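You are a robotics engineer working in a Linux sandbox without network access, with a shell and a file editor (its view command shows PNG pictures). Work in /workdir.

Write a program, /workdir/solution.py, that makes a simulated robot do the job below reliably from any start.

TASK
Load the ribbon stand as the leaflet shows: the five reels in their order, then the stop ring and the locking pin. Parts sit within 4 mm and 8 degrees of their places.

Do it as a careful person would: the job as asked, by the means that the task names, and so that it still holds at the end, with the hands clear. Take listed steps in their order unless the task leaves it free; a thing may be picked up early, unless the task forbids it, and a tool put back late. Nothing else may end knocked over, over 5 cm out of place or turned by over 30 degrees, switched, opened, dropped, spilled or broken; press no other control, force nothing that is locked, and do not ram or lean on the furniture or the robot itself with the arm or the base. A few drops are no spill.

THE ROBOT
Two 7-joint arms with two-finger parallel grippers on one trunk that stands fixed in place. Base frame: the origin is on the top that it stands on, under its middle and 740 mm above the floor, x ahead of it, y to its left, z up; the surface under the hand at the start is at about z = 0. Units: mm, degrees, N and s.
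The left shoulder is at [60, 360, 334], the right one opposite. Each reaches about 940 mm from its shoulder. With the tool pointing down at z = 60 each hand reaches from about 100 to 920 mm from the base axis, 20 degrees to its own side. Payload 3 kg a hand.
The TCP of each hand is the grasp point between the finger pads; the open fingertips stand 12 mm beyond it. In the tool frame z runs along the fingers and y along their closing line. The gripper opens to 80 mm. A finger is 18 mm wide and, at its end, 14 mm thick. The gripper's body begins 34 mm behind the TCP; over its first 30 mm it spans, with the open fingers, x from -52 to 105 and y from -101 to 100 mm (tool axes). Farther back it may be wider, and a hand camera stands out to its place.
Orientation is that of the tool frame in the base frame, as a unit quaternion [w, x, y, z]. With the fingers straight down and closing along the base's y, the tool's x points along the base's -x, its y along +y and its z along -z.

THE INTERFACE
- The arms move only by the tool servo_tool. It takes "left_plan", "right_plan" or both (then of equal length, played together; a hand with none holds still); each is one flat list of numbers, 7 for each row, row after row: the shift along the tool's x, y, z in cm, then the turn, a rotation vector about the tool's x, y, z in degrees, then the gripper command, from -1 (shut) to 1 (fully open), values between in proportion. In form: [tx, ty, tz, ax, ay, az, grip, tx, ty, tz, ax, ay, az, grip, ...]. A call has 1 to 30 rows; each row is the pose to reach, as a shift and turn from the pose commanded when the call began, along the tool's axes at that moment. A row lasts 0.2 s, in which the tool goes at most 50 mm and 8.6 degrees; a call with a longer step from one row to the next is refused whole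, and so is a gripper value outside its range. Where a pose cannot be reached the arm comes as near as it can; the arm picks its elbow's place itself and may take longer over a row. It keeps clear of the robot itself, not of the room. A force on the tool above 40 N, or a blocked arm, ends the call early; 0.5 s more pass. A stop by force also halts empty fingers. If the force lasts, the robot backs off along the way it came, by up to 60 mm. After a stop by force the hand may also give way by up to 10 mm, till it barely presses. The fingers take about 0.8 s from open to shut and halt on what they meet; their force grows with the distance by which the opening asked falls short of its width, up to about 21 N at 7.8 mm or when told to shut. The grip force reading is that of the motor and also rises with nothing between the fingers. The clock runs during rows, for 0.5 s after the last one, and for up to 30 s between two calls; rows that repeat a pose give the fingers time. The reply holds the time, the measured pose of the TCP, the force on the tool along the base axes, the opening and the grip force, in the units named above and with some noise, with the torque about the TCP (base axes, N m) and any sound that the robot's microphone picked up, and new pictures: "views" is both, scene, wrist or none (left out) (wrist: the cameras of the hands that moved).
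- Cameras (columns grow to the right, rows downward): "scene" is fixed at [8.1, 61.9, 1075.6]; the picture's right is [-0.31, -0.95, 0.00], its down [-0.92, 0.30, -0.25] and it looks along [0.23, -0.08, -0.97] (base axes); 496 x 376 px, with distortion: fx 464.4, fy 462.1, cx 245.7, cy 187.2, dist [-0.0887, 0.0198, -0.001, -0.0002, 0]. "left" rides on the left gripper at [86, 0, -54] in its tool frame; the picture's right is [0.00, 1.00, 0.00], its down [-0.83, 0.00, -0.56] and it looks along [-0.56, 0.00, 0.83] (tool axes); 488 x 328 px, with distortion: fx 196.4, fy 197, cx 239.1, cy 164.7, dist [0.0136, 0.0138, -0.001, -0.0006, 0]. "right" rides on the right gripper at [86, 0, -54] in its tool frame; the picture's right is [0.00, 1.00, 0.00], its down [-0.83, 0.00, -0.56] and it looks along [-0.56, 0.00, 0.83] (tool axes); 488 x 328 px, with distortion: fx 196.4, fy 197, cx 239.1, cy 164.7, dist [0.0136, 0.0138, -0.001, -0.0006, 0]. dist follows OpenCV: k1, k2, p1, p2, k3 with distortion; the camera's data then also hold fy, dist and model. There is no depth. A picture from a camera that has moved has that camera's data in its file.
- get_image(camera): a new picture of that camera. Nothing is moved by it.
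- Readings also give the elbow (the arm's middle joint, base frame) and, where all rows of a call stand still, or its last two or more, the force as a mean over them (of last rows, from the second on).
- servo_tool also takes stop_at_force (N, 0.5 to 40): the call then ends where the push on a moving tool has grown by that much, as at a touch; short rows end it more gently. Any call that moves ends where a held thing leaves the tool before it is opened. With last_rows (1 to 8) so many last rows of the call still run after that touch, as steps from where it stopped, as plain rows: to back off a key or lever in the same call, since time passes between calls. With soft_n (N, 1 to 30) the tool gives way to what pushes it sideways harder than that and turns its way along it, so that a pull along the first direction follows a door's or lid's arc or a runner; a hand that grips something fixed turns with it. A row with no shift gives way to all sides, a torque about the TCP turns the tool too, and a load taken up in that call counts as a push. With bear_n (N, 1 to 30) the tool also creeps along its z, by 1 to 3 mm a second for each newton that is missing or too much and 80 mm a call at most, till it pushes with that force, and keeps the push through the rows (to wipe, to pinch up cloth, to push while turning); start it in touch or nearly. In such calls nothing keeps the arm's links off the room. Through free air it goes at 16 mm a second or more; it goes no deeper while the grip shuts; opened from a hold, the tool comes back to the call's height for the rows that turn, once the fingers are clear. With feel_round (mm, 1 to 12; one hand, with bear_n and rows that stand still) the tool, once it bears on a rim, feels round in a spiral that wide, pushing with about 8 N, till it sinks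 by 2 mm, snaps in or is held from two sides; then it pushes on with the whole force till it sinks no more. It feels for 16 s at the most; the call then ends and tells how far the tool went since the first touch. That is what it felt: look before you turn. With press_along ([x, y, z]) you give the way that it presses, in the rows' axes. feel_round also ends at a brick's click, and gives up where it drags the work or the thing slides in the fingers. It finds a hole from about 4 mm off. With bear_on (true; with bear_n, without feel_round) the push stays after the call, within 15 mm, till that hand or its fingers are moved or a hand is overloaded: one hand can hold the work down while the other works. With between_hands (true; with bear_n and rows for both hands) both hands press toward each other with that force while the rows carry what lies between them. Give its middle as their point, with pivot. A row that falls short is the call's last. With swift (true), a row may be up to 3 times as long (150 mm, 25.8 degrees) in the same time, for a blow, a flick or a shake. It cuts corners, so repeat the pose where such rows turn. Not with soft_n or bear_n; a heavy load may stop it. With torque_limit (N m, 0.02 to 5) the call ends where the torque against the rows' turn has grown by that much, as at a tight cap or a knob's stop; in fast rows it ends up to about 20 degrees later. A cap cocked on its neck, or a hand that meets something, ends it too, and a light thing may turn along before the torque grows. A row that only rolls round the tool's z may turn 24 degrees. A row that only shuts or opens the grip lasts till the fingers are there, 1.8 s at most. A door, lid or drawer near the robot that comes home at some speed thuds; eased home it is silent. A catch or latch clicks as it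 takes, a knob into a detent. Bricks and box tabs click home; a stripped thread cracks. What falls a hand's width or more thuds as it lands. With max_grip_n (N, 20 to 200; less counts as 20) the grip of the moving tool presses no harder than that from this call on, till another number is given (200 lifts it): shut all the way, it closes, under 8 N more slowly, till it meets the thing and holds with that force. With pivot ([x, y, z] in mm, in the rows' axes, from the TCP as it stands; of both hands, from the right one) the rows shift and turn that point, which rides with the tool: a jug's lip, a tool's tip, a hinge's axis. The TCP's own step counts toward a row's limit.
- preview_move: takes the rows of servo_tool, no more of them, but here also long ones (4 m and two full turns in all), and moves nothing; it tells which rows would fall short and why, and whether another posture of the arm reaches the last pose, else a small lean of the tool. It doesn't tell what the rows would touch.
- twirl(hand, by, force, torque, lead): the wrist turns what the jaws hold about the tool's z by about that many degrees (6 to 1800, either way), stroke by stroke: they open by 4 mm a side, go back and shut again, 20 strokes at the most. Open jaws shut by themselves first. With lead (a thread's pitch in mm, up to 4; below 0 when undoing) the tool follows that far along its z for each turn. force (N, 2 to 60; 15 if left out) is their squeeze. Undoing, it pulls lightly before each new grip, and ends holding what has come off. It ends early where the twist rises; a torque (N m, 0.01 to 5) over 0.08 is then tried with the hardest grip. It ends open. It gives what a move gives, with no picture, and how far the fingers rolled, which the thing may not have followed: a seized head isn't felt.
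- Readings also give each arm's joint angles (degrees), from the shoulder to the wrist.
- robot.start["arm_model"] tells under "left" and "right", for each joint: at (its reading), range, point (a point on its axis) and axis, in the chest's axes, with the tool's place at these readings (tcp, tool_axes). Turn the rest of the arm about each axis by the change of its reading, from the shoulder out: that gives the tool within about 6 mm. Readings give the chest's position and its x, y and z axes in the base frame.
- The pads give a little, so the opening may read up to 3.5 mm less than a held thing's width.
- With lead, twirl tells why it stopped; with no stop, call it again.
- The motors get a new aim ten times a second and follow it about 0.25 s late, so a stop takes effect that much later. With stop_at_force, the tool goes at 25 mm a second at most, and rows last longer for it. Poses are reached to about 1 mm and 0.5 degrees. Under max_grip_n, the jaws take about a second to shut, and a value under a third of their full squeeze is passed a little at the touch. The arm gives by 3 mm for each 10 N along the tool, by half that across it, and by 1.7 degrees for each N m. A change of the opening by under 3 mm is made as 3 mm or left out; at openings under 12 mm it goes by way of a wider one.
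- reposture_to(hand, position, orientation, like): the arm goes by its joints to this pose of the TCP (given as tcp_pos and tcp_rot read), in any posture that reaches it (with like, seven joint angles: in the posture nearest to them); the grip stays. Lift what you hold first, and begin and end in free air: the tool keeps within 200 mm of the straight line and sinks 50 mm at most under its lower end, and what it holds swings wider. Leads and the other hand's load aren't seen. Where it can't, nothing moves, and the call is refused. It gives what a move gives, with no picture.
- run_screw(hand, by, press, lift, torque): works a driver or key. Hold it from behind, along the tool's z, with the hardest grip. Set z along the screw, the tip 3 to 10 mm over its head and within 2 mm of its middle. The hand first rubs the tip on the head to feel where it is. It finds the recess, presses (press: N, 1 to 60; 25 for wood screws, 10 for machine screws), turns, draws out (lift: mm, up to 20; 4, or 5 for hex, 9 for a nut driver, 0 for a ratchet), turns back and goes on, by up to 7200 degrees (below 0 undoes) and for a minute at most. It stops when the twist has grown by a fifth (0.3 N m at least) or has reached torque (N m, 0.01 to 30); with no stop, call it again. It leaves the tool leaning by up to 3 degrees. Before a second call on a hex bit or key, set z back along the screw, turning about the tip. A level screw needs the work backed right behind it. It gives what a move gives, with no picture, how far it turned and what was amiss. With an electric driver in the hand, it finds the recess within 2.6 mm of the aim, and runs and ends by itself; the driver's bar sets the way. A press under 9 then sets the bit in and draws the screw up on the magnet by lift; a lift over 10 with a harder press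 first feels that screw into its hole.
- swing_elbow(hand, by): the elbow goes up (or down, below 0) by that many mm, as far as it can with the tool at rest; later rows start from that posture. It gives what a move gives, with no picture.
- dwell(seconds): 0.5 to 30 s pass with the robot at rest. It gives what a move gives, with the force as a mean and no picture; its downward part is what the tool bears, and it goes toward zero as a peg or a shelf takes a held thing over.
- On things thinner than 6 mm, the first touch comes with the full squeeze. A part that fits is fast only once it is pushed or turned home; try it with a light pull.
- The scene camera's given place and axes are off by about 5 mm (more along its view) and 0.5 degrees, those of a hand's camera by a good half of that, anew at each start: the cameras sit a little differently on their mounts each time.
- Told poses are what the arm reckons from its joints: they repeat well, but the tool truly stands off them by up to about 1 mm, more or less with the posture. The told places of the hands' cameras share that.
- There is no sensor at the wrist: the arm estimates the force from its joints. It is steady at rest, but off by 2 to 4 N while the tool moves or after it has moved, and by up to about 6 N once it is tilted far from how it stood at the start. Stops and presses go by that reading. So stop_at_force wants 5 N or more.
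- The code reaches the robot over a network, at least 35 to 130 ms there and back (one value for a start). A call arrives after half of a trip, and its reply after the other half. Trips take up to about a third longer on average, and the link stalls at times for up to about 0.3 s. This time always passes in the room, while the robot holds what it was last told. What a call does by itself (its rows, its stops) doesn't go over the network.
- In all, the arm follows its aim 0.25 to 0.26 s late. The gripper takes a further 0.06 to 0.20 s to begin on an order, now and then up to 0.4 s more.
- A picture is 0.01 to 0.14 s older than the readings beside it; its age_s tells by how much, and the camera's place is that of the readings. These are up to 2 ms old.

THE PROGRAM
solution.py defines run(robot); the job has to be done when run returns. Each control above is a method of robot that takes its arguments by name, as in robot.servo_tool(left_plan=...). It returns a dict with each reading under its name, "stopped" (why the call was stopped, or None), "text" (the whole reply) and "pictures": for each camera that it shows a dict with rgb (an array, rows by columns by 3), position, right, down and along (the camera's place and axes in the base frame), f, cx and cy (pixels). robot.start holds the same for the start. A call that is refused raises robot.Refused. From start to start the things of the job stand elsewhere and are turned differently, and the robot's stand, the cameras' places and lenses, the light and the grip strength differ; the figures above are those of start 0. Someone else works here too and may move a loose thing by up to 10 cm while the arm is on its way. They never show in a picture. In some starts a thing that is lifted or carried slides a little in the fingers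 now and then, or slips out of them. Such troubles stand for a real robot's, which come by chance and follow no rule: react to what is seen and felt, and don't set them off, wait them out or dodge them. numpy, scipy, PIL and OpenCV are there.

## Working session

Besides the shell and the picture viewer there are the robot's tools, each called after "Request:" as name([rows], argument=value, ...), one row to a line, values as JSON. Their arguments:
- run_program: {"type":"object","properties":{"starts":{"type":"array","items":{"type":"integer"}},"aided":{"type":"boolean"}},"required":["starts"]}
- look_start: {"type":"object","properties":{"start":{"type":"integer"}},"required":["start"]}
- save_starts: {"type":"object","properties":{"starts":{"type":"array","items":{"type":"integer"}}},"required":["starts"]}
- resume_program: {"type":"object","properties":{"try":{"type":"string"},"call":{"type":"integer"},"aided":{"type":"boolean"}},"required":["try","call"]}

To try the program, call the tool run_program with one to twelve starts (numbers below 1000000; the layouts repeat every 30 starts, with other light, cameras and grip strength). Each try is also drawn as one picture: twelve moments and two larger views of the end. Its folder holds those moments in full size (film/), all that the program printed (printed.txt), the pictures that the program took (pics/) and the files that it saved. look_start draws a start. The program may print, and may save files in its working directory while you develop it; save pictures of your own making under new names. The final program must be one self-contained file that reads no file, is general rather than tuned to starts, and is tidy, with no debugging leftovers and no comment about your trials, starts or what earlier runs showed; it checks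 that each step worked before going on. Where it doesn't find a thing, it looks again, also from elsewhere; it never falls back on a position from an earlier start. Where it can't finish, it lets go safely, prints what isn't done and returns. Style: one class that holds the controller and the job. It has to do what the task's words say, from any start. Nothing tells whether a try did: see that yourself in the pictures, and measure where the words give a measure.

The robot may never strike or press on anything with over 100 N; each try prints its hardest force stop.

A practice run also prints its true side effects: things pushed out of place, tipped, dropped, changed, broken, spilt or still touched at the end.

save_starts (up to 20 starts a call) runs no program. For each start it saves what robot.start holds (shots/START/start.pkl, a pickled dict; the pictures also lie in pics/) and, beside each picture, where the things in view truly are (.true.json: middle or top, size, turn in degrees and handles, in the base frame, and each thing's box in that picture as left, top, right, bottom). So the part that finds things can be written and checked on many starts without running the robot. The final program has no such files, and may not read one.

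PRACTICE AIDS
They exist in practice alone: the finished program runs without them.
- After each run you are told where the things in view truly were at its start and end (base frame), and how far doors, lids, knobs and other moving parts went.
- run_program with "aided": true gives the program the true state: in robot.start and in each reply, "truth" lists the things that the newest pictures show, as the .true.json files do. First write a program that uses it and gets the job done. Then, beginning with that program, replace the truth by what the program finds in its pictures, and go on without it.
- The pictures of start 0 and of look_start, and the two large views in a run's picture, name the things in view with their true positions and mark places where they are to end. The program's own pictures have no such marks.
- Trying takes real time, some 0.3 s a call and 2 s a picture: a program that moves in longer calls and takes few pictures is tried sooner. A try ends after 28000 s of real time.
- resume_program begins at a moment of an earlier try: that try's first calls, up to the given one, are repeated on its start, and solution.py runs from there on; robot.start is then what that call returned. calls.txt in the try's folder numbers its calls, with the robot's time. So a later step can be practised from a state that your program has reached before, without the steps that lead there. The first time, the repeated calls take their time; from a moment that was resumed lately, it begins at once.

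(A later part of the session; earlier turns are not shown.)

```bash
cd /workdir && cat src/g_job.py src/log.py src/truth.py src/spy.py src/resume.py
```

```text
    # ------------------------------------------------------------ handling

    def close_in(self, part, plan):
        """Bring the open hand by sight to its grip on a part; returns the part's frame in the tool."""
        planned, views = part.pose, []
        self.travel(plan.hand, plan.joints)
        self.set_fingers(plan.opening)
        for stage in (1, 2, 2):
            views.append(self.look())
            self.track(part, views)
            if stage == 1:
                self.mind_neighbours(part, views[0])
            pose = aimed(shift(*(part.pose - planned)[:3, 3]) @ planned, part.pose[:3, 0])
            change = pose @ inv(planned)
            opening, tool = self.make_room(part, change @ plan.grip.tool, plan.grip.span, margin=1.0)
            if tool is None:
                raise RuntimeError(f"there is no room for the fingers round the {part.name}")
            if opening < self.openings[self.hand]:
                self.set_fingers(opening)
            self.move(self.approach(tool)[stage], TOUCH + 2)
            self.way_out = self.approach(tool)[1]
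        return inv(self.tool()) @ change @ plan.grip.frame

    def drag(self, part, plan):
        """Draw a part along with the fingertips, and see where it comes to rest."""
        self.close_in(part, plan)
        if not self.glide(shift(z=-12) @ self.tool(), TOUCH, stride=1):
            raise RuntimeError(f"the fingertips did not meet the {part.name}")
        if part is not self.pin:
            self.glide(shift(z=-1.5) @ self.tool())
        self.glide(plan.grip.pull @ self.tool(), TOUCH + 4, stride=2)
        self.way_out = self.approach(self.tool())[1]
        self.withdraw()
        before, part.pose = part.pose, self.locate(part, [self.look()], LOOSE)
        if part.pose is not None and norm((part.pose - before)[:3, 3]) < 8:
            raise RuntimeError(f"the {part.name} did not come along with the fingertips")

    def pick(self, part, plan):
        """Take a part and lift it."""
        frame = self.close_in(part, plan)
        opening = self.openings[self.hand]
        self.set_fingers(0.0)
        if abs(self.width() - plan.grip.span + 1) > 4:
            self.set_fingers(opening)
            raise RuntimeError(f"the fingers did not close on the {part.name}")
        if abs(frame[1, 0]) < 0.3:
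            frame = aimed(shift(y=-frame[1, 3]) @ frame, frame[:3, 0] * [1, 0, 1])
        self.load = Record(part=part, frame=frame, width=self.width(), setbacks=self.setbacks)
        self.way_out = LIFT @ self.way_out
        self.move(LIFT @ self.tool(), touch=15)
        self.withdraw()

    def release(self):
        """Let go of the load where it is and draw the hand back."""
        part, width = self.load.part, self.load.width
        part.pose, self.load = self.tool() @ self.load.frame, None
        self.way_out = self.tool() @ shift(z=-part.radius - 15)
        for slack in (3, 8):        # barely open, the fingers steady it while it settles
            self.set_fingers(width + slack)
        self.withdraw()

    def set_down(self, spots):
        """Put the load on one of the spots, or else on any free one."""
        part, held = self.load.part, self.load.frame
        plan = self.plan_set_down(self.hand, part, held, spots)
        if plan.cost == np.inf:
            attitude = self.tool() @ held
            attitude[:3, 3] = 0
            plan = self.plan_set_down(self.hand, part, held, [(0, spot) for spot in self.free_spots(part, attitude)])
        if plan.cost == np.inf:
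            raise RuntimeError(f"there is no spot for the {part.name}")
        self.travel(self.hand, plan.joints)
        self.move(shift(z=30) @ plan.tool, touch=TOUCH + 2)
        self.glide(shift(z=-12) @ plan.tool, TOUCH, stride=1.5)
        self.release()

    def line_up(self, part, plan, gaps):
        """Bring the load by sight ever nearer to the start of its way in; returns the grip that it has."""
        self.travel(self.hand, plan.joints)
        planned, views = self.load.frame, []
        for gap in gaps:
            views.append(self.look())
            self.track(self.stand, views)
            slide = step_between(planned, self.load.frame)
            if norm(slide[:3]) > 5 or norm(slide[3:]) > 8:
                raise RuntimeError(f"the {part.name} has slid in the fingers")
            grip = plan.grip @ planned @ inv(self.load.frame)
            self.move(self.tool_for(part, grip, self.depth(part) + gap), TOUCH + 2)
            self.way_out = self.tool_for(part, grip, self.depth(part) + gaps[0])
        return grip

    def hang(self, part, plan):
        """Slip the load onto the rod's end, and let go once the rod is felt to bear it."""
        grip = self.line_up(part, plan, (15, 4))
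        self.glide(self.tool_for(part, grip, plan.end), min(12 + 3 * self.setbacks, 18), stride=2.5)
        if self.shortfall(part, self.tool() @ self.load.frame) > self.depth(part) - part.width / 2 - 8:
            raise RuntimeError(f"the {part.name} did not go onto the rod")
        if not self.glide(shift(z=-9) @ self.tool(), TOUCH, stride=1):
            raise RuntimeError(f"the rod does not bear the {part.name}")
        part.on_rod = True
        self.release()

    def insert_pin(self, plan):
        """Set the pin into its hole; a miss is made up mostly along the line of sight, where the camera sees worst."""
        pin, depth = self.pin, self.depth(self.pin)
        grip = self.line_up(pin, plan, (15, 7, 3))
        sightline = (self.tool() @ self.cameras[self.hand].place - self.seat(pin))[:2, 3]
        x, y = sightline / norm(sightline)
        for along, across in POKES:
            aside = shift(along * x - across * y, along * y + across * x)
            if along or across:
                self.move(aside @ self.tool_for(pin, grip, depth + 4))
            met = self.glide(aside @ self.tool_for(pin, grip, -4), TOUCH, stride=1)
            if met and self.shortfall(pin, self.tool() @ self.load.frame) < depth / 2:
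                pin.on_rod = True
                return self.release()
            self.move(shift(z=self.tool_for(pin, grip, depth + 4)[2, 3] - self.tool()[2, 3]) @ self.tool())
        raise RuntimeError("the pin did not go into its hole")

    def push_home(self, part):
        """See whether a part on the rod is in its place; if it is not, push it there with the fingertips."""
        plan = self.plan_push(part)
        if plan.cost == np.inf:
            raise RuntimeError(f"the {part.name} cannot be reached on the rod")
        self.travel(plan.hand, plan.joints)
        self.set_fingers(FORK)
        views = [self.look()]
        self.track(self.stand, views)
        self.track(part, views)
        short = self.shortfall(part, part.pose)
        if short < 2.5:
            self.stand = joined(self.stand, part, inv(self.stand.pose) @ self.seat(part))
            part.home, part.on_rod, part.pose = True, False, None
            return
        if part is self.pin:
            self.set_fingers(0.0)
        self.move(self.tool_for(part, plan.grip, short + 8), TOUCH + 2)
        if not self.glide(self.tool_for(part, plan.grip, 4), TOUCH + 2):
            self.glide(self.tool_for(part, plan.grip, -3), TOUCH, stride=1)
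        part.pose = self.tool() @ inv(plan.grip)
        self.way_out = self.tool_for(part, plan.grip, self.shortfall(part, part.pose) + 8)
        self.withdraw()

    def fetch(self, part):
        """Take a part so that it can go onto the stand; one that lies awkwardly is first moved to a better spot."""
        plan = self.plan_fetch(part)
        spots = [spot for spot in self.good_spots(part) if spot[0] < plan.cost - 3] if plan.cost > 10 else []
        detour = self.plan_shift(part, spots) if spots else Record(cost=np.inf)
        hemmed_in = min(plan.cost, detour.cost) > 12 + 2 * self.setbacks
        drag = self.plan_drag(part) if hemmed_in else Record(cost=np.inf)
        if drag.cost < detour.cost:
            self.drag(part, drag)
        elif detour.cost < np.inf:
            self.pick(part, detour)
            self.set_down(spots)
        elif plan.cost < np.inf:
            self.pick(part, plan)
        else:
            self.stale = True
            raise RuntimeError(f"no grip can bring the {part.name} to the stand")

    def mount(self, part):
        """Put the load on the stand; if that can't be done as it is held, put it down to be taken anew."""
        plan = self.plan_mount(self.hand, part, self.load.frame)
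        by_the_tips = norm(self.load.frame[:3, 3]) > 14
        if plan.cost == np.inf or by_the_tips or self.setbacks > self.load.setbacks + 3:
            self.set_down(self.good_spots(part))
        elif part is self.pin:
            self.insert_pin(plan)
        else:
            self.hang(part, plan)

    # ------------------------------------------------------------ the job

    def advance(self):
        """Take the next step with the first part that is not in its place."""
        part = next(part for part in self.parts if not part.home)
        self.withdraw()
        if self.stale:
            self.survey()
        elif self.load:
            self.mount(part)
        elif part.pose is None:
            self.stale = True
            raise RuntimeError(f"the {part.name} was not found")
        elif part.on_rod:
            self.push_home(part)
        else:
            self.fetch(part)
        if part.home:
            self.setbacks = 0

    def park_both(self):
        for self.hand in HANDS:
            self.move(raised(self.tool(), 400))
        for self.hand in HANDS:
            self.travel(self.hand, PARKED)

    def work(self):
        self.park_both()
        for _ in range(120):
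            if all(part.home for part in self.parts):
                return
            try:
                self.advance()
            except (RuntimeError, self.robot.Refused) as trouble:
                self.setbacks += 1
                print(f"Setback: {trouble}.")
                if self.setbacks > 12:
                    return

    def clear_away(self):
        """Put down whatever is still held, and take the hand away."""
        self.withdraw()
        if self.load:
            self.set_down([])
        self.travel(self.hand, PARKED)

    def run(self):
        for stage in (self.work, self.clear_away):
            try:
                stage()
            except (RuntimeError, self.robot.Refused) as trouble:
                print(f"Stopped: {trouble}.")
        missing = [part.name for part in self.parts if not part.home]
        print("Not in place: " + ", ".join(missing) + "." if missing else "The stand is loaded.")


def run(robot):
    Loader(robot).run()


np.set_printoptions(suppress=True,linewidth=200,precision=1)
def logged(L,robot):
    def wrap(name,after=None,before=None):
        f=getattr(L,name)
        def g(*a,**k):
            if before: before(*a,**k)
            r=f(*a,**k)
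            if after: after(r,*a,**k)
            return r
        setattr(L,name,g)
    def located(P,item,views,play,seeds=None):
        kind={id(LOOSE):'loose',id(FURNITURE):'furn',id(HELD):'held',id(SLIDING):'rod',id(LEANING):'rod'}[id(play)]+('*' if seeds is None else '')
        if kind.endswith('*') and P is not None and not robot.truth: return
        sh,ra,ar,fits=getattr(L,'last',(0,0,0,0)); msg='   [%d] %s %s n%d share %.2f ratio %.2f area %d %s'%(len(robot.calls),kind,item.name,len(views),sh,ra,ar,[float(f) for f in fits] if fits else '')
        if P is None: msg+=' REJECTED'
        elif seeds is not None and kind!='rod': msg+=' d%s'%step_between(seeds[0],P)
        elif kind=='rod': msg+=' seat%s'%step_between(L.seat(item),P)
        t=robot.truth.get(true_name(item))
        if P is not None and t and item.name not in('board','leaflet'):
            c=(P@shift(PIN_TIP-23))[:3,3] if item is L.pin else (P@shift(z=59))[:3,3] if item is L.stand else P[:3,3]
            msg+=' ERR%s'%(c-t['centre'])+(' yaw %.1f'%((heading(P)-t['yaw']+180)%360-180) if item is L.stand else ' tilt %.1f/%d'%(np.degrees(np.arccos(np.clip(-P[2,0],-1,1))),t['tilt']))
        print(msg)
    wrap('locate',located)
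    def felt(r,goal,touch=None,stride=5.):
        if touch and (r or stride<5):
            print('   [%d] glide %s left %s force %s'%(len(robot.calls),'STOP' if r else 'ok',(goal-L.tool())[:3,3],np.array(L.reading[L.hand+'_ft_force'])))
    wrap('glide',felt)
    def head(name):
        def f(*a):
            msg='[%d] t%.0f %s'%(len(robot.calls),L.reading['time'],name)
            for x in a:
                if hasattr(x,'name'): msg+=' '+x.name
                elif hasattr(x,'cost'):
                    msg+=' %s cost %.1f'%(x.hand,x.cost)
                    if hasattr(x,'opening'): msg+=' key %s open %.0f tool z %s'%(np.array(x.grip.key),x.opening,x.grip.tool[:3,2]*10)
            print(msg)
        return f
    for n in 'drag survey pick hang insert_pin push_home set_down release clear_away'.split(): wrap(n,before=head(n))
    def snap():
        import copy
        d={k:v for k,v in vars(L).items() if not callable(v) and k not in('robot','overview','viewpoints','reading')}
        d=copy.deepcopy(d); d['overview']=L.overview; d['reading']={k:v for k,v in L.reading.items() if k!='pictures'}; STATES[len(robot.calls)+BASE]=d
    wrap('advance',before=snap)
    return L
STATES={}; BASE=0
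def save_states():
    for d in STATES.values():
        for v in d['overview']: v.maps=None; v.image=v.image.astype(np.float16)
    pickle.dump(STATES,open('states.pkl','wb'))
def body(robot):
    L=logged(Loader(robot),robot)
    try: L.run()
    finally: save_states(); pickle.dump([(it.name,it.pose) for it in [L.leaflet]+L.boards+[L.stand]+L.parts],open('world.pkl','wb'))
run=spied(body)
import builtins
_log=[]
def print(*a):
    s=' '.join(map(str,a)); _log.append(s); open('log.txt','a').write(s+'\n')
    if s.startswith(('Setback','Stopped','Not in','The stand is','Traceback','real')): builtins.print(s)
def true_pose(t):
    n=t['name']; c=t['centre']
    if n=='ribbon stand': return shift(c[0],c[1],c[2]-59)@turn('z',t['yaw'])
    if n=='parts board': return shift(c[0],c[1],0)@turn('z',t['yaw']+90)
    if n=='stand leaflet': return shift(c[0],c[1],0)@turn('z',t['yaw']+90)@shift(-96)
    if n=='locking pin': return shift(*c)@turn('z',t['yaw']-90)@turn('y',90-t['tilt'])@shift(-(PIN_TIP-23))
    return shift(*c)@turn('z',t['yaw']+90)@turn('y',90-t['tilt'])
def true_name(item): return {'stand':'ribbon stand','leaflet':'stand leaflet','board':'parts board'}.get(item.name,item.name.replace(' reel',' ribbon reel'))



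import pickle, time, traceback
class Spy:
    def __init__(s,robot):
        s.r=robot; s.start=robot.start; s.Refused=robot.Refused; s.calls=[]; s.truth={}; s.boards=[]; s.note(robot.start)
    def note(s,rep):
        for t in rep.get('truth') or []:
            if t['name']=='parts board':
                s.boards=[b for b in s.boards if norm(np.subtract(b['centre'],t['centre']))>120]+[t]
            else: s.truth[t['name']]=t
    def __getattr__(s,name):
        f=getattr(s.r,name)
        def g(**kw):
            try: rep=f(**kw)
            except s.Refused as e:
                s.calls.append((name,kw,str(e))); print('REFUSED',name,e); raise
            s.calls.append((name,kw,rep)); s.note(rep)
            if rep.get("stopped") and "as much as was asked" not in rep["stopped"]: print('  [%d] stopped:'%len(s.calls),rep['stopped'][:200])
            elif 'out of reach' in rep.get('text',''): print('  [%d] text:'%len(s.calls),[l for l in rep['text'].splitlines() if 'out of reach' in l])
            return rep
        return g
    def save(s): pickle.dump((s.start,s.calls),open('calls.pkl','wb'))
def spied(body):
    def run(robot):
        spy=Spy(robot); t=time.time(); c=time.process_time()
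        try: body(spy)
        except Exception: print(traceback.format_exc())
        spy.save(); print('real %.0f cpu %.0f calls %d pics %d'%(time.time()-t,time.process_time()-c,len(spy.calls),sum(c[0]=='get_image' for c in spy.calls)))
    return run


def resumed(robot):
    global BASE
    import os
    path,call,*rest=open('/workdir/resume.txt').read().split(); BASE=int(call)
    L=Loader.__new__(Loader); vars(L).update(pickle.load(open(path+'/states.pkl','rb'))[BASE]); L.robot=robot; L.viewpoints=itertools.cycle(VIEWPOINTS[1:]+VIEWPOINTS[:1])
    for v in L.overview: v.image=v.image.astype(np.float32); v.maps=likeness(v.image)
    L.park_both=lambda: None
    if rest: L.setbacks=int(rest[0])
    L=logged(L,robot)
    try: L.run()
    finally: save_states()
run=spied(resumed)
```

```bash
cd /workdir && cat src/c_vision.py; cat feas.py devlib.py w5.py w7.py
```

```text
# ---------------------------------------------------------------- pictures

def finger_solids(opening):
    inner = opening / 2
    finger = [box((-10, inner - 0.5, -14), (10, inner + 16, 13)), box((-12, inner, -40), (12, inner + 28, -12)),
              box((-17, inner - 1, -60), (17, inner + 42, -27))]
    return finger + placed(turn("z", 180), finger)


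def told_eye(picture):
    eye = shift(*picture["position"])
    eye[:3, :3] = Rotation.from_matrix(np.transpose([picture[k] for k in ("right", "down", "along")])).as_matrix()
    return eye


def ramp(value, low, high, soft):
    return np.clip(np.minimum(value - low, high - value) / soft + 0.5, 0, 1)


def likeness(image):
    """For each colour a map of how well each pixel has it, from 0 to 1."""
    hue, saturation, brightness = np.moveaxis(cv2.cvtColor(image, cv2.COLOR_RGB2HSV), -1, 0)
    saturation = saturation * brightness / (brightness + 10)
    maps = np.zeros((UNSEEN,) + hue.shape, np.float32)
    for colour, (middle, play, pale, deep, dark, light) in SHADES.items():
        off = (hue - middle + 180) % 360 - 180
        maps[colour] = (ramp(off, -play, play, play / 2) * ramp(brightness, dark, light, 30)
                        * ramp(saturation, pale, deep, 0.03 + 0.25 * saturation))
    return maps


def make_view(picture, camera, opening):
    tool = told_eye(picture) @ inv(camera.told)
    image = cv2.GaussianBlur(picture["rgb"].astype(np.float32), (0, 0), 0.6) * camera.gains
    return Record(picture=picture, tool=tool, eye=tool @ camera.place, fingers=placed(tool, finger_solids(opening)),
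                  dist=picture["dist"], focal=np.array([picture["f"], picture["fy"]]),
                  centre=np.array([picture["cx"], picture["cy"]]), image=image, maps=likeness(image))


def pixels(view, points):
    """Where points, given in the camera's frame, show in the picture."""
    x, y = np.moveaxis(points[..., :2] / np.maximum(points[..., 2:], 1), -1, 0)
    k1, k2, p1, p2 = view.dist[:4]
    square = np.minimum(x * x + y * y, 4)
    swell = 1 + square * (k1 + k2 * square)
    return view.centre + view.focal * np.stack([x * swell + 2 * p1 * x * y + p2 * (square + 2 * x * x),
                                                y * swell + 2 * p2 * x * y + p1 * (square + 2 * y * y)], -1)


def inside(view, spots, border=0):
    return np.all((spots >= border) & (spots <= np.array(view.image.shape[1::-1]) - 1 - border), -1)


def rays_through(view, spots):
    """The rays through pixels, in the base frame, each one unit deep along the camera's axis."""
    lens = np.array([[view.focal[0], 0, view.centre[0]], [0, view.focal[1], view.centre[1]], [0, 0, 1]])
    flat = cv2.undistortPoints(spots.reshape(-1, 1, 2).astype(float), lens, np.array(view.dist)).reshape(spots.shape)
    return np.concatenate([flat, np.ones_like(flat[..., :1])], -1) @ view.eye[:3, :3].T


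def depth_map(view, solids):
    """How deep in the picture the first of the solids stands at each pixel."""
    height, width = view.image.shape[:2]
    rays = rays_through(view, np.dstack(np.meshgrid(np.arange(1.5, width, 4), np.arange(1.5, height, 4))))
    return first_hit(solids, view.eye[:3, 3], rays).repeat(4, 0).repeat(4, 1)[:height, :width]


def sample(view, maps, layers, points):
    """The maps' values where points, given in the camera's frame, show; and whether they are in the picture."""
    spots = pixels(view, points)
    shown = inside(view, spots) & (points[..., 2] > 15)
    columns, rows = np.moveaxis(np.where(shown[..., None], spots + 0.5, 0).astype(int), -1, 0)
    return [values[layers, rows, columns] if values.ndim == 3 else values[rows, columns] for values in maps], shown


def evidence(view, item):
    """For each colour a map of how each pixel speaks for (1) or against (-1) a thing's face of that colour."""
    maps = view.maps - view.maps[TABLE]
    if item.colour <= BROWN:
        maps[:BRASS] = 1.6 * view.maps[:BRASS] - 0.6
        maps[WHITE] = -(view.maps[item.colour] + view.maps[TABLE]) / 3
    return maps


def agreement(item, poses, sights, count=300):
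    """For each pose: the pixels that agree with the model less those that don't, and all that it shows in."""
    spots = item.spots[:count]
    normals = item.areas[spots] / norm(item.areas[spots], axis=1, keepdims=True)
    agree, area = np.zeros((2, len(poses)))
    for view, maps, depths in sights:
        to_camera = inv(view.eye) @ poses
        points = carry(to_camera, item.centres[spots])
        (votes, depth), shown = sample(view, (maps, depths), item.colours[spots], points)
        facing = np.maximum(0, -np.sum(normals @ to_camera[:, :3, :3].swapaxes(1, 2) * points, -1))
        cover = facing / np.maximum(points[..., 2], 15) ** 3 * (shown & (points[..., 2] < depth + 2))
        cover *= view.focal[0] ** 2 * item.surface / count
        agree += np.sum(cover * votes, 1)
        area += np.sum(cover, 1)
    return agree, area


def borne_out(item, pose, sights):
    (agree,), (area,) = agreement(item, pose[None], sights)
    return agree > 0.12 * area + 30


def climb(seeds, worth, spread, rounds, chance):
    """Improve the best of the seed poses by ever smaller random steps; returns the best pose reached."""
    poses, worths = seeds, worth(seeds, 80)
    for keep, size in zip(np.geomspace(24, 1, rounds).round().astype(int), np.geomspace(1, 0.07, rounds)):
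        poses = poses[np.argsort(-worths)[:keep]]
        steps = chance.normal(size=(len(poses), max(16, 200 // len(poses)), 6)) * spread * size
        steps[:, 0] = 0
        trials = poses[:, None] @ nudge(steps)
        values = worth(trials.reshape(-1, 4, 4), 120 if size > 0.3 else 300).reshape(steps.shape[:2])
        poses, worths = trials[np.arange(len(poses)), values.argmax(1)], values.max(1)
    return poses[worths.argmax()]


def seeds_in(item, sights, heights, chance):
    """Level poses, headed at random, that put a thing about where pixels of its colour are."""
    points = []
    for view, maps, depths in sights:
        rows, columns = np.nonzero((maps[item.colour] > 0.3) & (depths > 0))
        if len(rows):
            chosen = chance.integers(len(rows), size=1600 // len(sights))
            rays = rays_through(view, np.c_[columns[chosen], rows[chosen]])
            reach = (chance.uniform(*heights, len(rays)) - view.eye[2, 3]) / np.minimum(rays[:, 2], -0.01)
            points.append(view.eye[:3, 3] + rays * reach[:, None])
    points = np.concatenate(points or [np.zeros((0, 3))])
    points[:, :2] += chance.normal(0, 0.25 * item.radius if item.is_part else 0, (len(points), 2))
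    return nudge(np.c_[points, np.zeros((len(points), 2)), chance.uniform(-180, 180, len(points))])


def outline(item, pose, view, others):
    """The model's visible contours: points, pixels, normals, lengths, and the colour that lies behind each normal.

    A normal is one pixel or half a millimetre long, whichever is more.
    """
    eye = view.eye[:3, 3]
    to_camera = inv(view.eye) @ pose
    front = np.sum(item.areas * (inv(to_camera)[:3, 3] - item.centres), 1)[item.sides] > 0
    colours = item.colours[item.sides]
    chosen = np.flatnonzero((front[:, 0] != front[:, 1]) | (front.all(1) & (colours[:, 0] != colours[:, 1])))
    faces = item.sides[chosen, np.where(front, colours, 99)[chosen].argmin(1)]
    points = item.edges[chosen].mean(1)
    ends = pixels(view, carry(to_camera, item.edges[chosen]))
    spots, normals = ends.mean(1), (ends[:, 1] - ends[:, 0])[:, ::-1] * [-1, 1]
    normals[np.sum(normals * (pixels(view, carry(to_camera, item.centres[faces])) - spots), 1) > 0] *= -1
    length = norm(normals, axis=1)
    rays = carry(pose, points) - eye
    depth = carry(to_camera, points)[:, 2]
    shown = inside(view, spots, 5) & (depth > 15) & (length > 0.2)
    shown &= first_hit(placed(pose, item.solids), eye, rays, 0.4) > 1
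    shown &= first_hit(view.fingers + others, eye, rays) > 1 - 1 / norm(rays, axis=1)
    length = length[shown] / np.maximum(1, 0.5 * view.focal[0] / depth[shown])
    return points[shown], spots[shown], normals[shown] / length[:, None], length, item.colours[faces[shown]]


def nearest_edges(view, spots, normals, colours, reach):
    """How far along its normal the likeliest edge lies from each spot, and how sharp that edge is."""
    steps = np.arange(-reach - 1.5, reach + 1.51, 0.25)
    lines = spots[:, None] + normals[:, None] * steps[:, None]
    sideways = normals[:, None, ::-1] * [1, -1]
    profile = np.mean([cv2.remap(view.image, (lines + sideways * k).astype(np.float32), None, cv2.INTER_CUBIC,
                                 borderMode=cv2.BORDER_REPLICATE) for k in (-1, 0, 1)], 0)
    slope = norm(profile[:, 4:] - profile[:, :-4], axis=2)
    middle, steps = slope[:, 2:-2], steps[4:-4]
    peaks = middle * (middle >= slope[:, 1:-3]) * (middle >= slope[:, 3:-1])
    columns, rows = np.moveaxis(np.clip(lines + 0.5, 0, np.array(view.image.shape[1::-1]) - 1).astype(int), -1, 0)
    own = view.maps[np.minimum(colours, BRASS)[:, None], rows, columns] * (colours[:, None] <= BRASS)
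    fading = np.maximum(0, own[:, :-8] - own[:, 8:])
    best = (peaks * (0.1 + fading) * np.exp(-0.5 * (steps / reach) ** 2)).argmax(1)
    rows = np.arange(len(best))
    before, at, after = (slope[rows, best + k] for k in (0, 2, 4))
    between = np.clip((before - after) / np.minimum(before - 2 * at + after, -1e-6), -2, 2)
    return steps[best] + between / 4, peaks[rows, best]


def fit_edges(item, pose, views, others, play, reaches):
    """Draw the model's contours onto the pictures' edges: the pose, and the share of them that lie on one."""
    state, spread, share = np.zeros(6), np.maximum(play, 0.001), 0.0
    for reach in reaches:
        found = []
        for view in views:
            points, spots, normals, length, colours = outline(item, pose @ nudge(state), view, others)
            if len(points):
                off, sharp = nearest_edges(view, spots, normals, colours, reach)
                weight = np.minimum(sharp / 30, 1) * (sharp > 6) * np.minimum(length / 3, 1)
                scales = normals / np.sum(normals ** 2, 1, keepdims=True)
                found.append((view, points, spots + normals * off[:, None], scales, weight))
        if not found:
            return pose, 0.0
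        weights = np.concatenate([f[4] for f in found])
        for _ in range(3):
            poses = pose @ nudge(state + np.vstack([np.zeros(6), 1e-3 * np.eye(6)]))
            misses = np.hstack([np.sum((pixels(view, carry(inv(view.eye) @ poses, points)) - seen) * scales, -1)
                                for view, points, seen, scales, _ in found])
            miss, slopes = misses[0], (misses[1:] - misses[0]) / 1e-3
            trust = slopes * weights / (1 + (miss / (reach / 4)) ** 2) / 0.5 ** 2
            state -= np.linalg.solve(trust @ slopes.T + np.diag(spread ** -2), trust @ miss + state / spread ** 2)
        share = np.mean((np.abs(miss) < 0.8) & (weights > 0))
    return pose @ nudge(state), share


def settled(part, pose, floor):
    """The nearest pose in which a part lies or stands straight on its floor, and the play that is left to it."""
    standing = abs(pose[2, 0]) > 0.7
    pose = shift(*pose[:3, 3]) @ turn("z", heading(pose)) @ turn("y", -90 * np.sign(pose[2, 0]) * standing)
    lowest = carry(pose, part.centres)[:, 2].min()
    return shift(z=np.clip(lowest, 0, floor) - lowest) @ pose, (2, 2, 2, 0, 0.3, 0.3 if standing else 6)


def calibrate(camera, views, opening):
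    """Find how a camera sits on its mount, and its colour cast, from the fingers in its pictures."""
    views = [Record(**{**vars(view), "eye": camera.place, "fingers": []}) for view in views]
    fits = [fit_edges(finger_pads(opening), shift(*start), views, [], (9, 9, 9, 0.3, 0.3, 0.3), (6, 4, 3, 2, 1.5, 1.2))
            for start in itertools.product((0, -4, 4), repeat=3)]
    pose, share = max(fits, key=lambda fit: fit[1])
    camera.place = inv(pose) @ camera.place
    flanks = np.array([(9, side * (opening / 2 + y), z) for side in (1, -1) for y, z in ((12, 4), (12.5, 0), (13, -3), (17, -15))])
    columns, rows = pixels(views[0], carry(inv(camera.place), flanks)).round().astype(int).T
    grey = np.median([view.image[rows, columns] for view in views], (0, 1))
    camera.gains = camera.gains * grey.mean() / grey
    return share


def ground_map(views, colour, points):
    """How well each point has a colour, in the view that shows it best."""
    found = [sample(view, [view.maps[colour]], None, carry(inv(view.eye), points)) for view in views]
    return np.max([values * shown for (values,), shown in found], 0)


def table_ends(views):
    """How far the table top reaches: to the right, to the left and ahead."""
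    ahead, across = np.arange(100, 1000, 10.0), np.arange(-1000, 1001, 10.0)
    top = ground_map(views, TABLE, np.dstack(np.meshgrid(ahead, across, [0.0], indexing="ij")))
    top = cv2.medianBlur(top.astype(np.float32), 3) > 0.5
    columns, rows = across[top[:40].mean(0) > 0.5], ahead[top.mean(1) > 0.15]
    if not len(columns) or not len(rows):
        raise RuntimeError("the table top was not seen")
    return columns.min(), columns.max(), rows.max()


def reel_order(views, pose):
    """The reels' colours from the post outward, as the leaflet's picture from above has them."""
    colours = np.array([colour for colour, _ in REELS.values()])
    upward, across = np.arange(12.0, 76), np.arange(-20.0, -175, -1)
    points = carry(pose @ SHEET, np.dstack(np.meshgrid(upward, across, [0.0], indexing="ij")))
    heights = np.array([[np.convolve(ground_map([view], colour, points).sum(0), np.ones(11) / 11, "same")
                         for colour in colours] for view in views])
    best = heights[heights.max(2).min(1).argmax()]
    if best.max(1).min() < 19:
        raise RuntimeError("the leaflet could not be read")
    return colours[np.argsort(best.argmax(1))].tolist()


from devlib import *
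np.set_printoptions(suppress=True,linewidth=190,precision=1)
starts=eval(sys.argv[1]); moved=len(sys.argv)>2; rng=np.random.default_rng(int(sys.argv[2]) if moved else 0)
for s in starts:
    L=world(s)
    if moved:
        for k in range(500):
            Q=L.stand.pose@nudge(np.r_[rng.uniform(60,100)*circle()[rng.integers(48)],0,0,0,rng.uniform(-15,15)])
            if distance(L.room(L.stand)[1:],carry(Q,L.stand.centres)).min()>5: L.stand.pose=Q; break
    t=time.process_time(); out='%d %s yaw %.0f:'%(s,L.stand.pose[:2,3],heading(L.stand.pose))
    for p in L.parts:
        plan=L.plan_fetch(p); out+=' %s%.1f'%(plan.hand[0] if plan.cost<np.inf else '',plan.cost)
        if plan.cost>10:
            spots=[x for x in L.good_spots(p) if x[0]<plan.cost-3]; d=L.plan_shift(p,spots) if spots else None
            out+='(detour %s -> %s)'%(d and '%.1f'%d.cost+(' %s %s o%.0f'%(d.hand,np.array(d.grip.key),d.opening) if d.cost<np.inf else ''),spots and '%.1f %s n%d'%(spots[0][0],spots[0][1][:2,3],len(spots)))
        elif p is L.pin: out+=str(plan.grip.key)
        if p is L.pin and plan.cost>12: d=L.plan_drag(p); out+=" drag %.1f"%d.cost+(" %s %s"%(d.grip.key,d.grip.pull[:2,3]) if d.cost<np.inf else "")
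        if plan.cost<np.inf: L.hand=plan.hand
        p.pose=L.seat(p)@shift(-(L.depth(p)-p.width-8)*(p is not L.pin)); p.on_rod=True; q=L.plan_push(p); out+='/%.1f'%q.cost
        L.stand=joined(L.stand,p,inv(L.stand.pose)@L.seat(p)); p.pose=None; p.on_rod=False
    print(out,'t%.0f'%(time.process_time()-t),flush=True)
import pickle,json,time,sys,glob,os
def source(files='a_space b_shapes c_vision d_arm e_job f_job g_job'.split()):
    import os
    return ''.join(open(f'/workdir/'+os.environ.get('SRC','src')+f'/{f}.py').read() for f in files)
exec(compile(source(),'/workdir/built.py','exec')); open('/workdir/built.py','w').write(source())
from mont import mont
exec(open('/workdir/src/truth.py').read())
def view_of(pic,tool=np.eye(4),opening=80,mount=np.eye(4)):
    told=inv(tool)@told_eye(pic); v=make_view(pic,Record(told=told,place=told@mount,gains=np.ones(3,np.float32)),opening); v.rgb=pic['rgb']; return v
def grid_rays(v,sc=2):
    H,W=v.image.shape[:2]; uv=np.stack(np.meshgrid((np.arange(W*sc)+.5)/sc-.5,(np.arange(H*sc)+.5)/sc-.5),-1)
    K=np.array([[v.focal[0],0,v.centre[0]],[0,v.focal[1],v.centre[1]],[0,0,1]])
    p=cv2.undistortPoints(uv.reshape(-1,1,2),K,np.array(v.dist)).reshape(uv.shape)
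    return np.dstack([p,np.ones(p.shape[:2])])@v.eye[:3,:3].T
def big(v,sc=2): return cv2.resize(v.rgb[:,:,::-1],None,fx=sc,fy=sc,interpolation=cv2.INTER_CUBIC)
def overlay(v,solids,sc=2,im=None,col=(255,0,255)):
    im=big(v,sc) if im is None else im; R=grid_rays(v,sc)
    for s in solids:
        m=np.isfinite(first_hit([s],v.eye[:3,3],R)).astype(np.uint8); im[(m-cv2.erode(m,np.ones((3,3))))>0]=col
    return im
def run_dir(d,s=None): return sorted(glob.glob('/workdir/runs/%s_start%s'%('*' if d is None else '%03d'%d,'*' if s is None else s)))[0]
def calls_of(d,s=None): return pickle.load(open(run_dir(d,s)+'/calls.pkl','rb'))
def load_run(d,s=None,mounts=None):
    st,C=calls_of(d,s); last=st; V=[]
    for i,(n,k,r) in enumerate(C):
        if isinstance(r,str): continue
        if n=='get_image':
            h=k['camera']
            if h=='scene': continue
            w,x,y,z=last[h+'_tcp_rot']; T=shift(*last[h+'_tcp_pos']); T[:3,:3]=Rotation.from_quat([x,y,z,w]).as_matrix()
            v=view_of(r['pictures'][h],T,last[h+'_gripper_width'],nudge((mounts or {}).get(h,np.zeros(6)))); v.hand=h; v.call=i+1; v.width=last[h+'_gripper_width']; v.pic=r['pictures'][h]
            v.truth={t['name']:t for t in r.get('truth') or []}; v.boards=[t for t in r.get('truth') or [] if t['name']=='parts board']; V.append(v)
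        elif 'time' in r: last=r
    return V
def show(v,item,pose,others=[],sc=4,half=60,im=None):
    pts,uv,n,ln,col=outline(item,pose,v,others); im=big(v,sc) if im is None else im
    for p in uv: cv2.circle(im,tuple(np.round(((p+.5)*sc-.5)*16).astype(int)),16,(255,0,255),-1,cv2.LINE_AA,4)
    if not half: return im
    c=np.clip(uv.mean(0) if len(uv) else v.centre,half,np.array(v.image.shape[1::-1])-half).astype(int)
    return im[(c[1]-half)*sc:(c[1]+half)*sc,(c[0]-half)*sc:(c[0]+half)*sc]

def tool_of(r,h):
    w,x,y,z=r[h+'_tcp_rot']; T=shift(*r[h+'_tcp_pos']); T[:3,:3]=Rotation.from_quat([x,y,z,w]).as_matrix(); return T
def cal_run(d,s=None):
    """views of a run, calibrated as the program does"""
    st,C=calls_of(d,s); V=load_run(d,s); cams={}
    for h in HANDS:
        told=inv(tool_of(st,h))@told_eye(st['pictures'][h]); cam=cams[h]=Record(told=told,place=told,gains=np.ones(3,np.float32))
        f=f'/workdir/v/cam_{run_dir(d,s).split("start")[-1]}_{h}.pkl'
        if os.path.exists(f): cams[h]=pickle.load(open(f,'rb')); continue
        cam.share=calibrate(cam,[make_view(v.pic,cam,v.width) for v in V[:4] if v.hand==h],80.); pickle.dump(cam,open(f,'wb'))
    for v in V: vars(v).update(vars(make_view(v.pic,cams[v.hand],v.width)))
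    return V,cams,st
PAL=np.array([(0,0,255),(0,215,255),(0,140,0),(200,120,255),(255,60,0),(0,60,130),(0,255,150),(0,130,255),(150,200,235),(40,40,40),(255,255,255),(0,0,0),(170,200,150)],np.float32)
def classes(v):
    m=v.maps.copy(); m[WHITE]=0; m[BRASS]*=.45; return (PAL[m.argmax(0)]*m.max(0)[...,None]+(1-m.max(0)[...,None])*np.array([128,0,128])).astype(np.uint8)
def world(s,upto=0):
    st,C=calls_of(None,s); L=Loader(Record(start=st)); L.reading=dict(st)
    for h in HANDS: L.reading[h+'_joint angles']=PARKED
    P,L.bounds=pickle.load(open(f'/workdir/v/world{s}.pkl','rb'))
    for it,p in zip([L.leaflet]+L.boards+[L.stand]+L.parts,P): it.pose=p
    for p in L.parts: p.pose=shift(z=max(0,-carry(p.pose,p.centres)[:,2].min()))@p.pose
    for p in L.parts[:upto]: L.stand=joined(L.stand,p,inv(L.stand.pose)@L.seat(p)); p.pose=None; p.home=True
    return L
def plot(L,extra=[]):
    xs,ys=np.arange(760,-100,-2.),np.arange(620,-620,-2.); G=np.dstack(np.meshgrid(xs,ys,[0.],indexing='ij')); im=np.full(G.shape[:2]+(3,),255,np.uint8)
    for z,c in ((8,(150,200,235)),(40,(120,120,120)),(100,(60,60,60))): im[distance(L.room()[1:],G+[0,0,z])<0]=c
    for p in L.parts:
        if p.pose is not None:
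            for q in carry(p.pose,p.centres[::3]): cv2.circle(im,(int((620-q[1])/2),int((760-q[0])/2)),0,PAL[p.colour].tolist())
    return im
def state(d,s,call,hand,upto,load=None):
    """offline Loader at a call of a run"""
    L=world(s,upto); st,C=calls_of(d,s); L.reading=[r for n,k,r in C[:call] if not isinstance(r,str) and 'left_tcp_pos' in r][-1]; L.hand=hand
    if load is not None:
        p=L.parts[upto]; L.load=Record(part=p,frame=load,width=L.width(),setbacks=0)
    return L
def restored(d,s,call):
    path=run_dir(d,s); st,C=pickle.load(open(path+'/calls.pkl','rb')); S=pickle.load(open(path+'/states.pkl','rb'))
    L=Loader(Record(start=st)); vars(L).update(S[call]); L.C=C
    for v in L.overview: v.image=v.image.astype(np.float32); v.maps=likeness(v.image)
    return L
from devlib import *
np.set_printoptions(suppress=True,linewidth=220,precision=1)
for path in sorted(glob.glob('/workdir/runs/*')):
    if int(path.split('/')[-1][:3]) not in eval(sys.argv[1]) or not os.path.exists(path+'/calls.pkl'): continue
    st,C=pickle.load(open(path+'/calls.pkl','rb')); seen={}; out=[]
    for i,r in enumerate([st]+[c[2] for c in C]):
        if isinstance(r,str): continue
        for t in r.get('truth') or []:
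            if t['name'] in('stand leaflet','parts board','ribbon stand'):
                k=t['name']+str(t['centre'][1]>-100 and t['name']=='parts board'); c=np.r_[t['centre'][:2],t['yaw']]
                if k in seen and norm((c-seen[k][0])[:2])>(2.5 if 'ribbon' in k else 1.5): out.append('%s %d..%d %s'%(t['name'],seen[k][1],i,c-seen[k][0]))
                seen[k]=c,i
    print(path[-13:],out)
from devlib import *
path=run_dir(38); st,C=calls_of(38); cams=pickle.load(open(path+'/cams.pkl','rb')); chest=shift(*st['chest position']); arm=make_arm(st['arm_model']['right'],chest)
V=[]; last=st
for n,k,r in C:
    if isinstance(r,str): continue
    if n=='get_image':
        v=make_view(r['pictures'][k['camera']],cams[k['camera']],80); v.rgb=r['pictures'][k['camera']]['rgb']; v.j=np.array(last['right_joint angles']); v.T=tool_of(last,'right'); V.append(v)
    elif 'time' in r: last=r
V=V[-16:]
def draw(v,sc=3,balls=True):
    im=big(v,sc); R=grid_rays(v,sc); R/=norm(R,axis=-1,keepdims=True); c,rad=arm_balls(arm,v.j,hand_balls(80)); c=carry(v.T@inv(tool_at(arm,v.j)),c)
    m=np.zeros(R.shape[:2],np.uint8)
    for p,r in zip(c[9:],rad[9:]):
        if r>0: d=p-v.eye[:3,3]; m|=(R@d>np.sqrt(max(0,d@d-r*r))).astype(np.uint8)
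    if balls: im[(m-cv2.erode(m,np.ones((3,3))))>0]=(255,0,255)
    return im
if __name__=='__main__':
    for name,ks in (('a',range(0,8)),('b',range(8,16))):
        ims=[draw(V[k],2)[0:560,290:690] for k in ks]; cv2.imwrite(f'v/wrist_{name}.png',np.vstack([np.hstack(ims[:4]),np.hstack(ims[4:])]))
```

View /workdir/v/wrist_a.png

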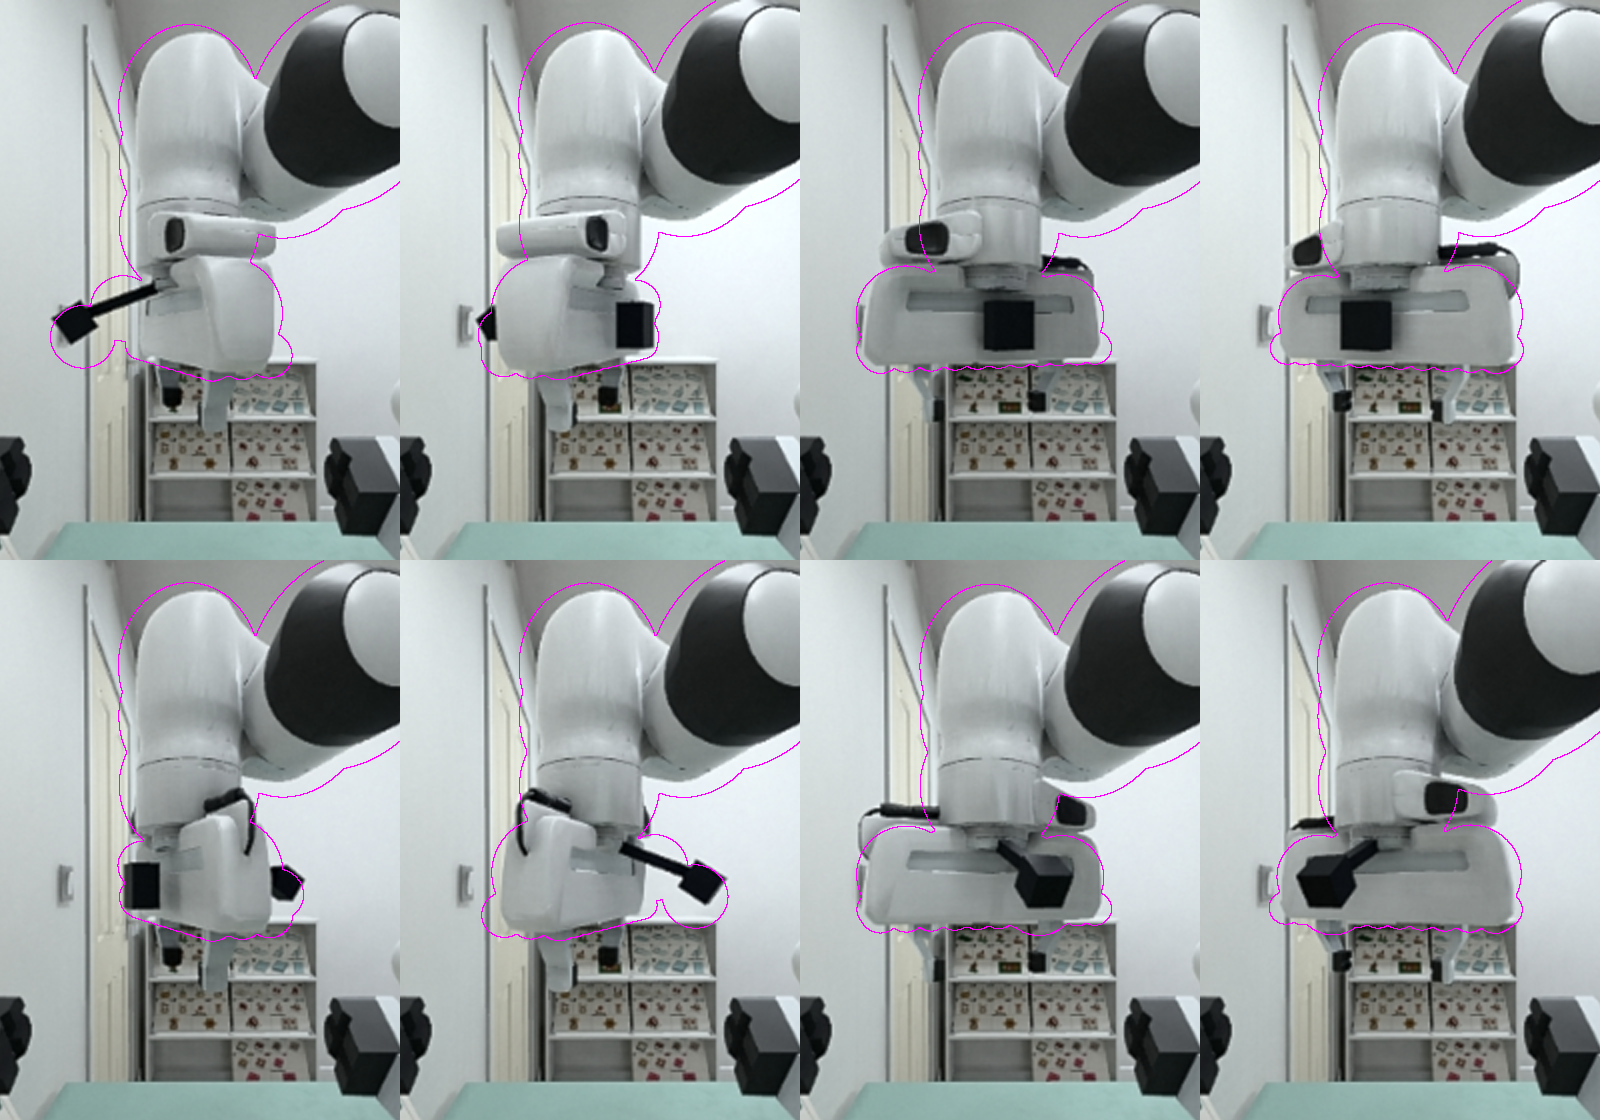

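View /workdir/v/wrist_b.png

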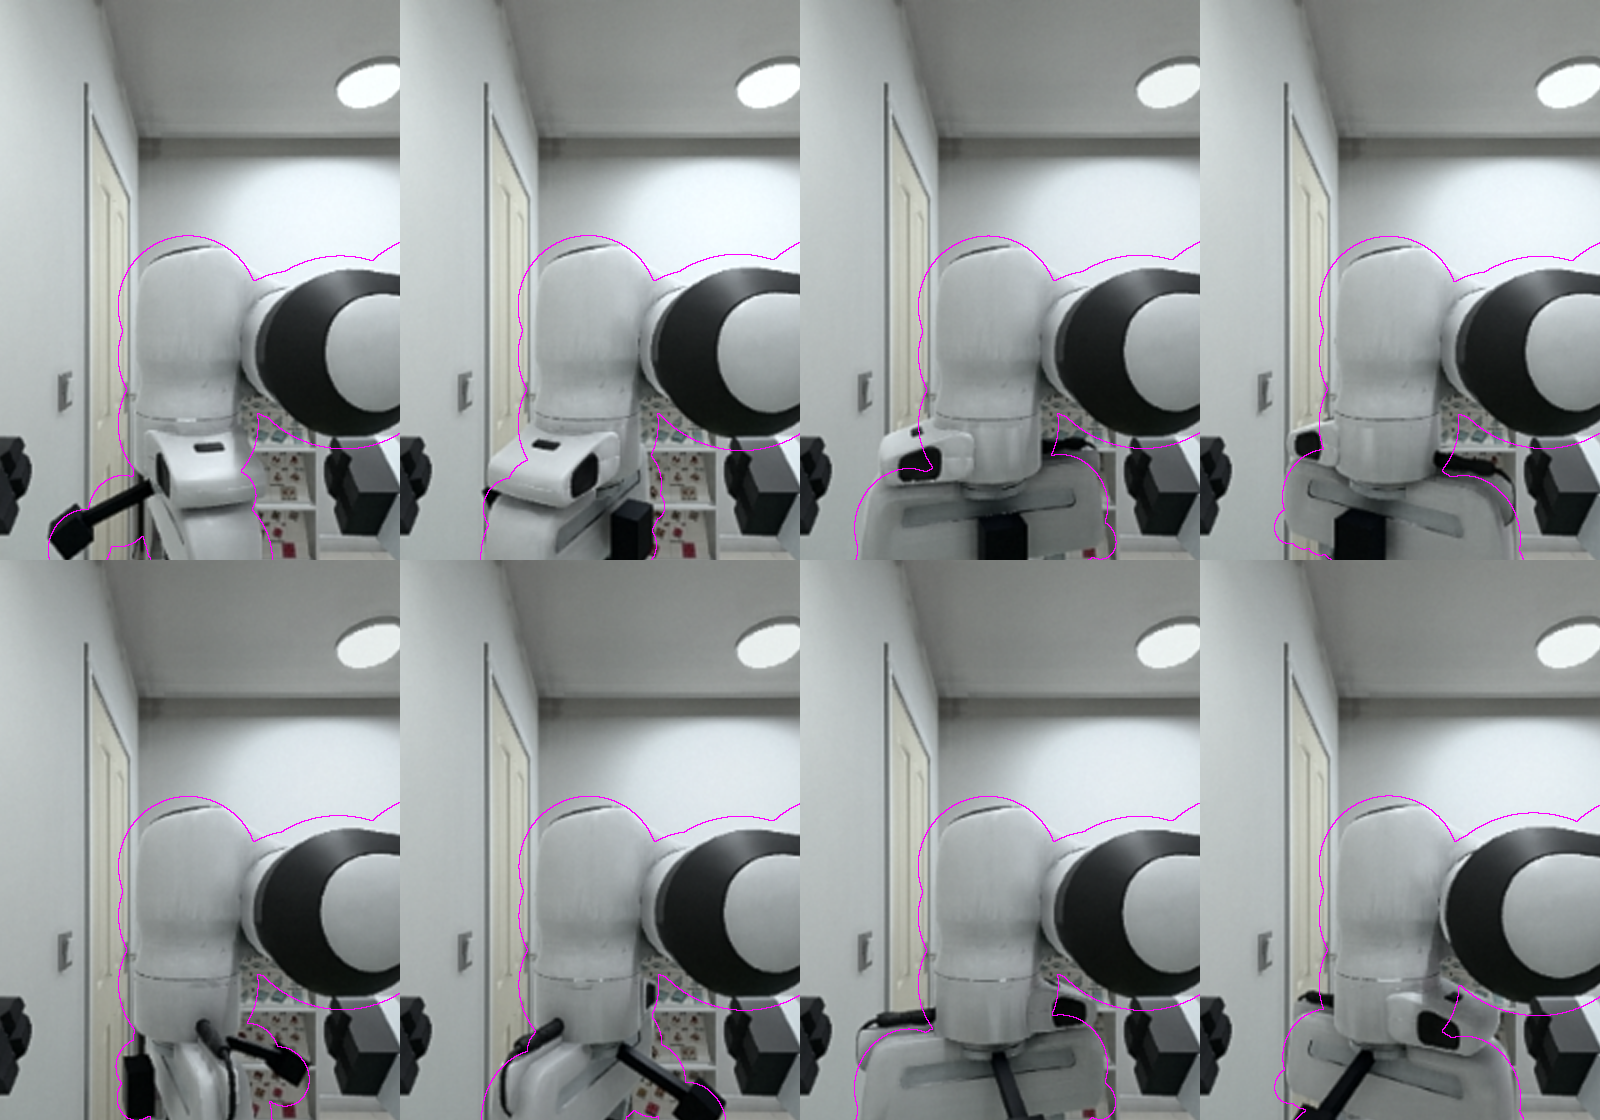

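```bash
cd /workdir && cat src/x9.py w6.py; cp -r src src_bak39
```

```text
def run(robot):
    import pickle
    np.set_printoptions(suppress=True,linewidth=200,precision=1)
    L=Loader.__new__(Loader); vars(L).update(pickle.load(open('/workdir/runs/033_start126/states.pkl','rb'))[80]); L.robot=robot
    L.reading=robot.start; L.load=None; arm=L.arms['right']
    a=L.joints('right'); b=np.array([28.2,21.5,12.4,110.2,-21.1,52.9,-37.3])
    def away(j,d): return follow(arm,j[None],shift(-0.7*d,0,0.7*d)@tool_at(arm,j),8)[0][0]
    def leaf():
        return [t for t in robot.get_image(camera='right')['truth'] if 'leaflet' in t['name']][0]
    j=a+(b-a)*0.8
    L.swing(away(a,60)); L.swing(away(j,60)); T=tool_at(arm,j)
    for d in range(24,-40,-4):
        L.move(shift(-0.7*d,0,0.7*d)@T,touch=20); t=leaf()
        c=carry(L.tool(),hand_balls(55)[:,:3]); g=distance(placed(true_pose(t),L.leaflet.solids),c)-hand_balls(55)[:,3]
        print(d,L.tool()[:3,3],t['centre'],t['yaw'],t['tilt'],'gap %.1f'%g.min(),L.reading['right_ft_force'])
        if t['centre'][0]>620: break
from devlib import *
np.set_printoptions(suppress=True,linewidth=220,precision=1)
cases={(25,60):[308],(25,62):[60],(26,81):[284],(31,103):[226],(31,107):[341],(31,120):[273,282,285],(33,126):[70,80],(33,150):[307]}
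near=[]
for path in sorted(glob.glob('/workdir/runs/*')):
    d,s=int(path.split('/')[-1][:3]),int(path.split('start')[1])
    if d not in (25,26,27,31,33): continue
    st,C=pickle.load(open(path+'/calls.pkl','rb')); chest=shift(*st['chest position']); arms={h:make_arm(st['arm_model'][h],chest) for h in HANDS}
    last=st; LF=leaflet(); tp=None
    for t in st['truth']:
        if 'leaflet' in t['name']: tp=true_pose(t)
    for i,(n,k,r) in enumerate(C):
        if isinstance(r,str): continue
        if n in('reposture_to','servo_tool') and tp is not None:
            h=k.get('hand') or ('left' if 'left_plan' in k else 'right'); a=np.array(last[h+'_joint angles']); b=np.array(r[h+'_joint angles'])
            line=np.linspace(a,b,31); balls=hand_balls(last[h+'_gripper_width']); c,rad=arm_balls(arms[h],line,balls)
            D=distance(placed(tp,LF.solids),c)-rad; q,w=np.unravel_index(D.argmin(),D.shape); hit=i+1 in cases.get((d,s),[])
            if hit or D.min()<25:
                T=tool_at(arms[h],line[q]); local=carry(inv(tp@SHEET),c[q,w][None])[0]; nb=w-len(arms[h].radii)
                near.append((D.min(),'%s %d/%d %d %s gap %.1f f %.2f ball %s sheet %s len %.0f dj %s'%('HIT' if hit else '   ',d,s,i+1,n[:5],D.min(),q/30,balls[nb] if nb>=0 else 'link %d'%w,local,norm(c[-1,w]-c[0,w]),(b-a).round())))
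        if 'left_tcp_pos' in r: last=r
        for t in r.get('truth') or []:
            if 'leaflet' in t['name']: tp=true_pose(t)
for g,l in sorted(near): 
    if g<17 or 'HIT' in l: print(l)
print(len(near))
```

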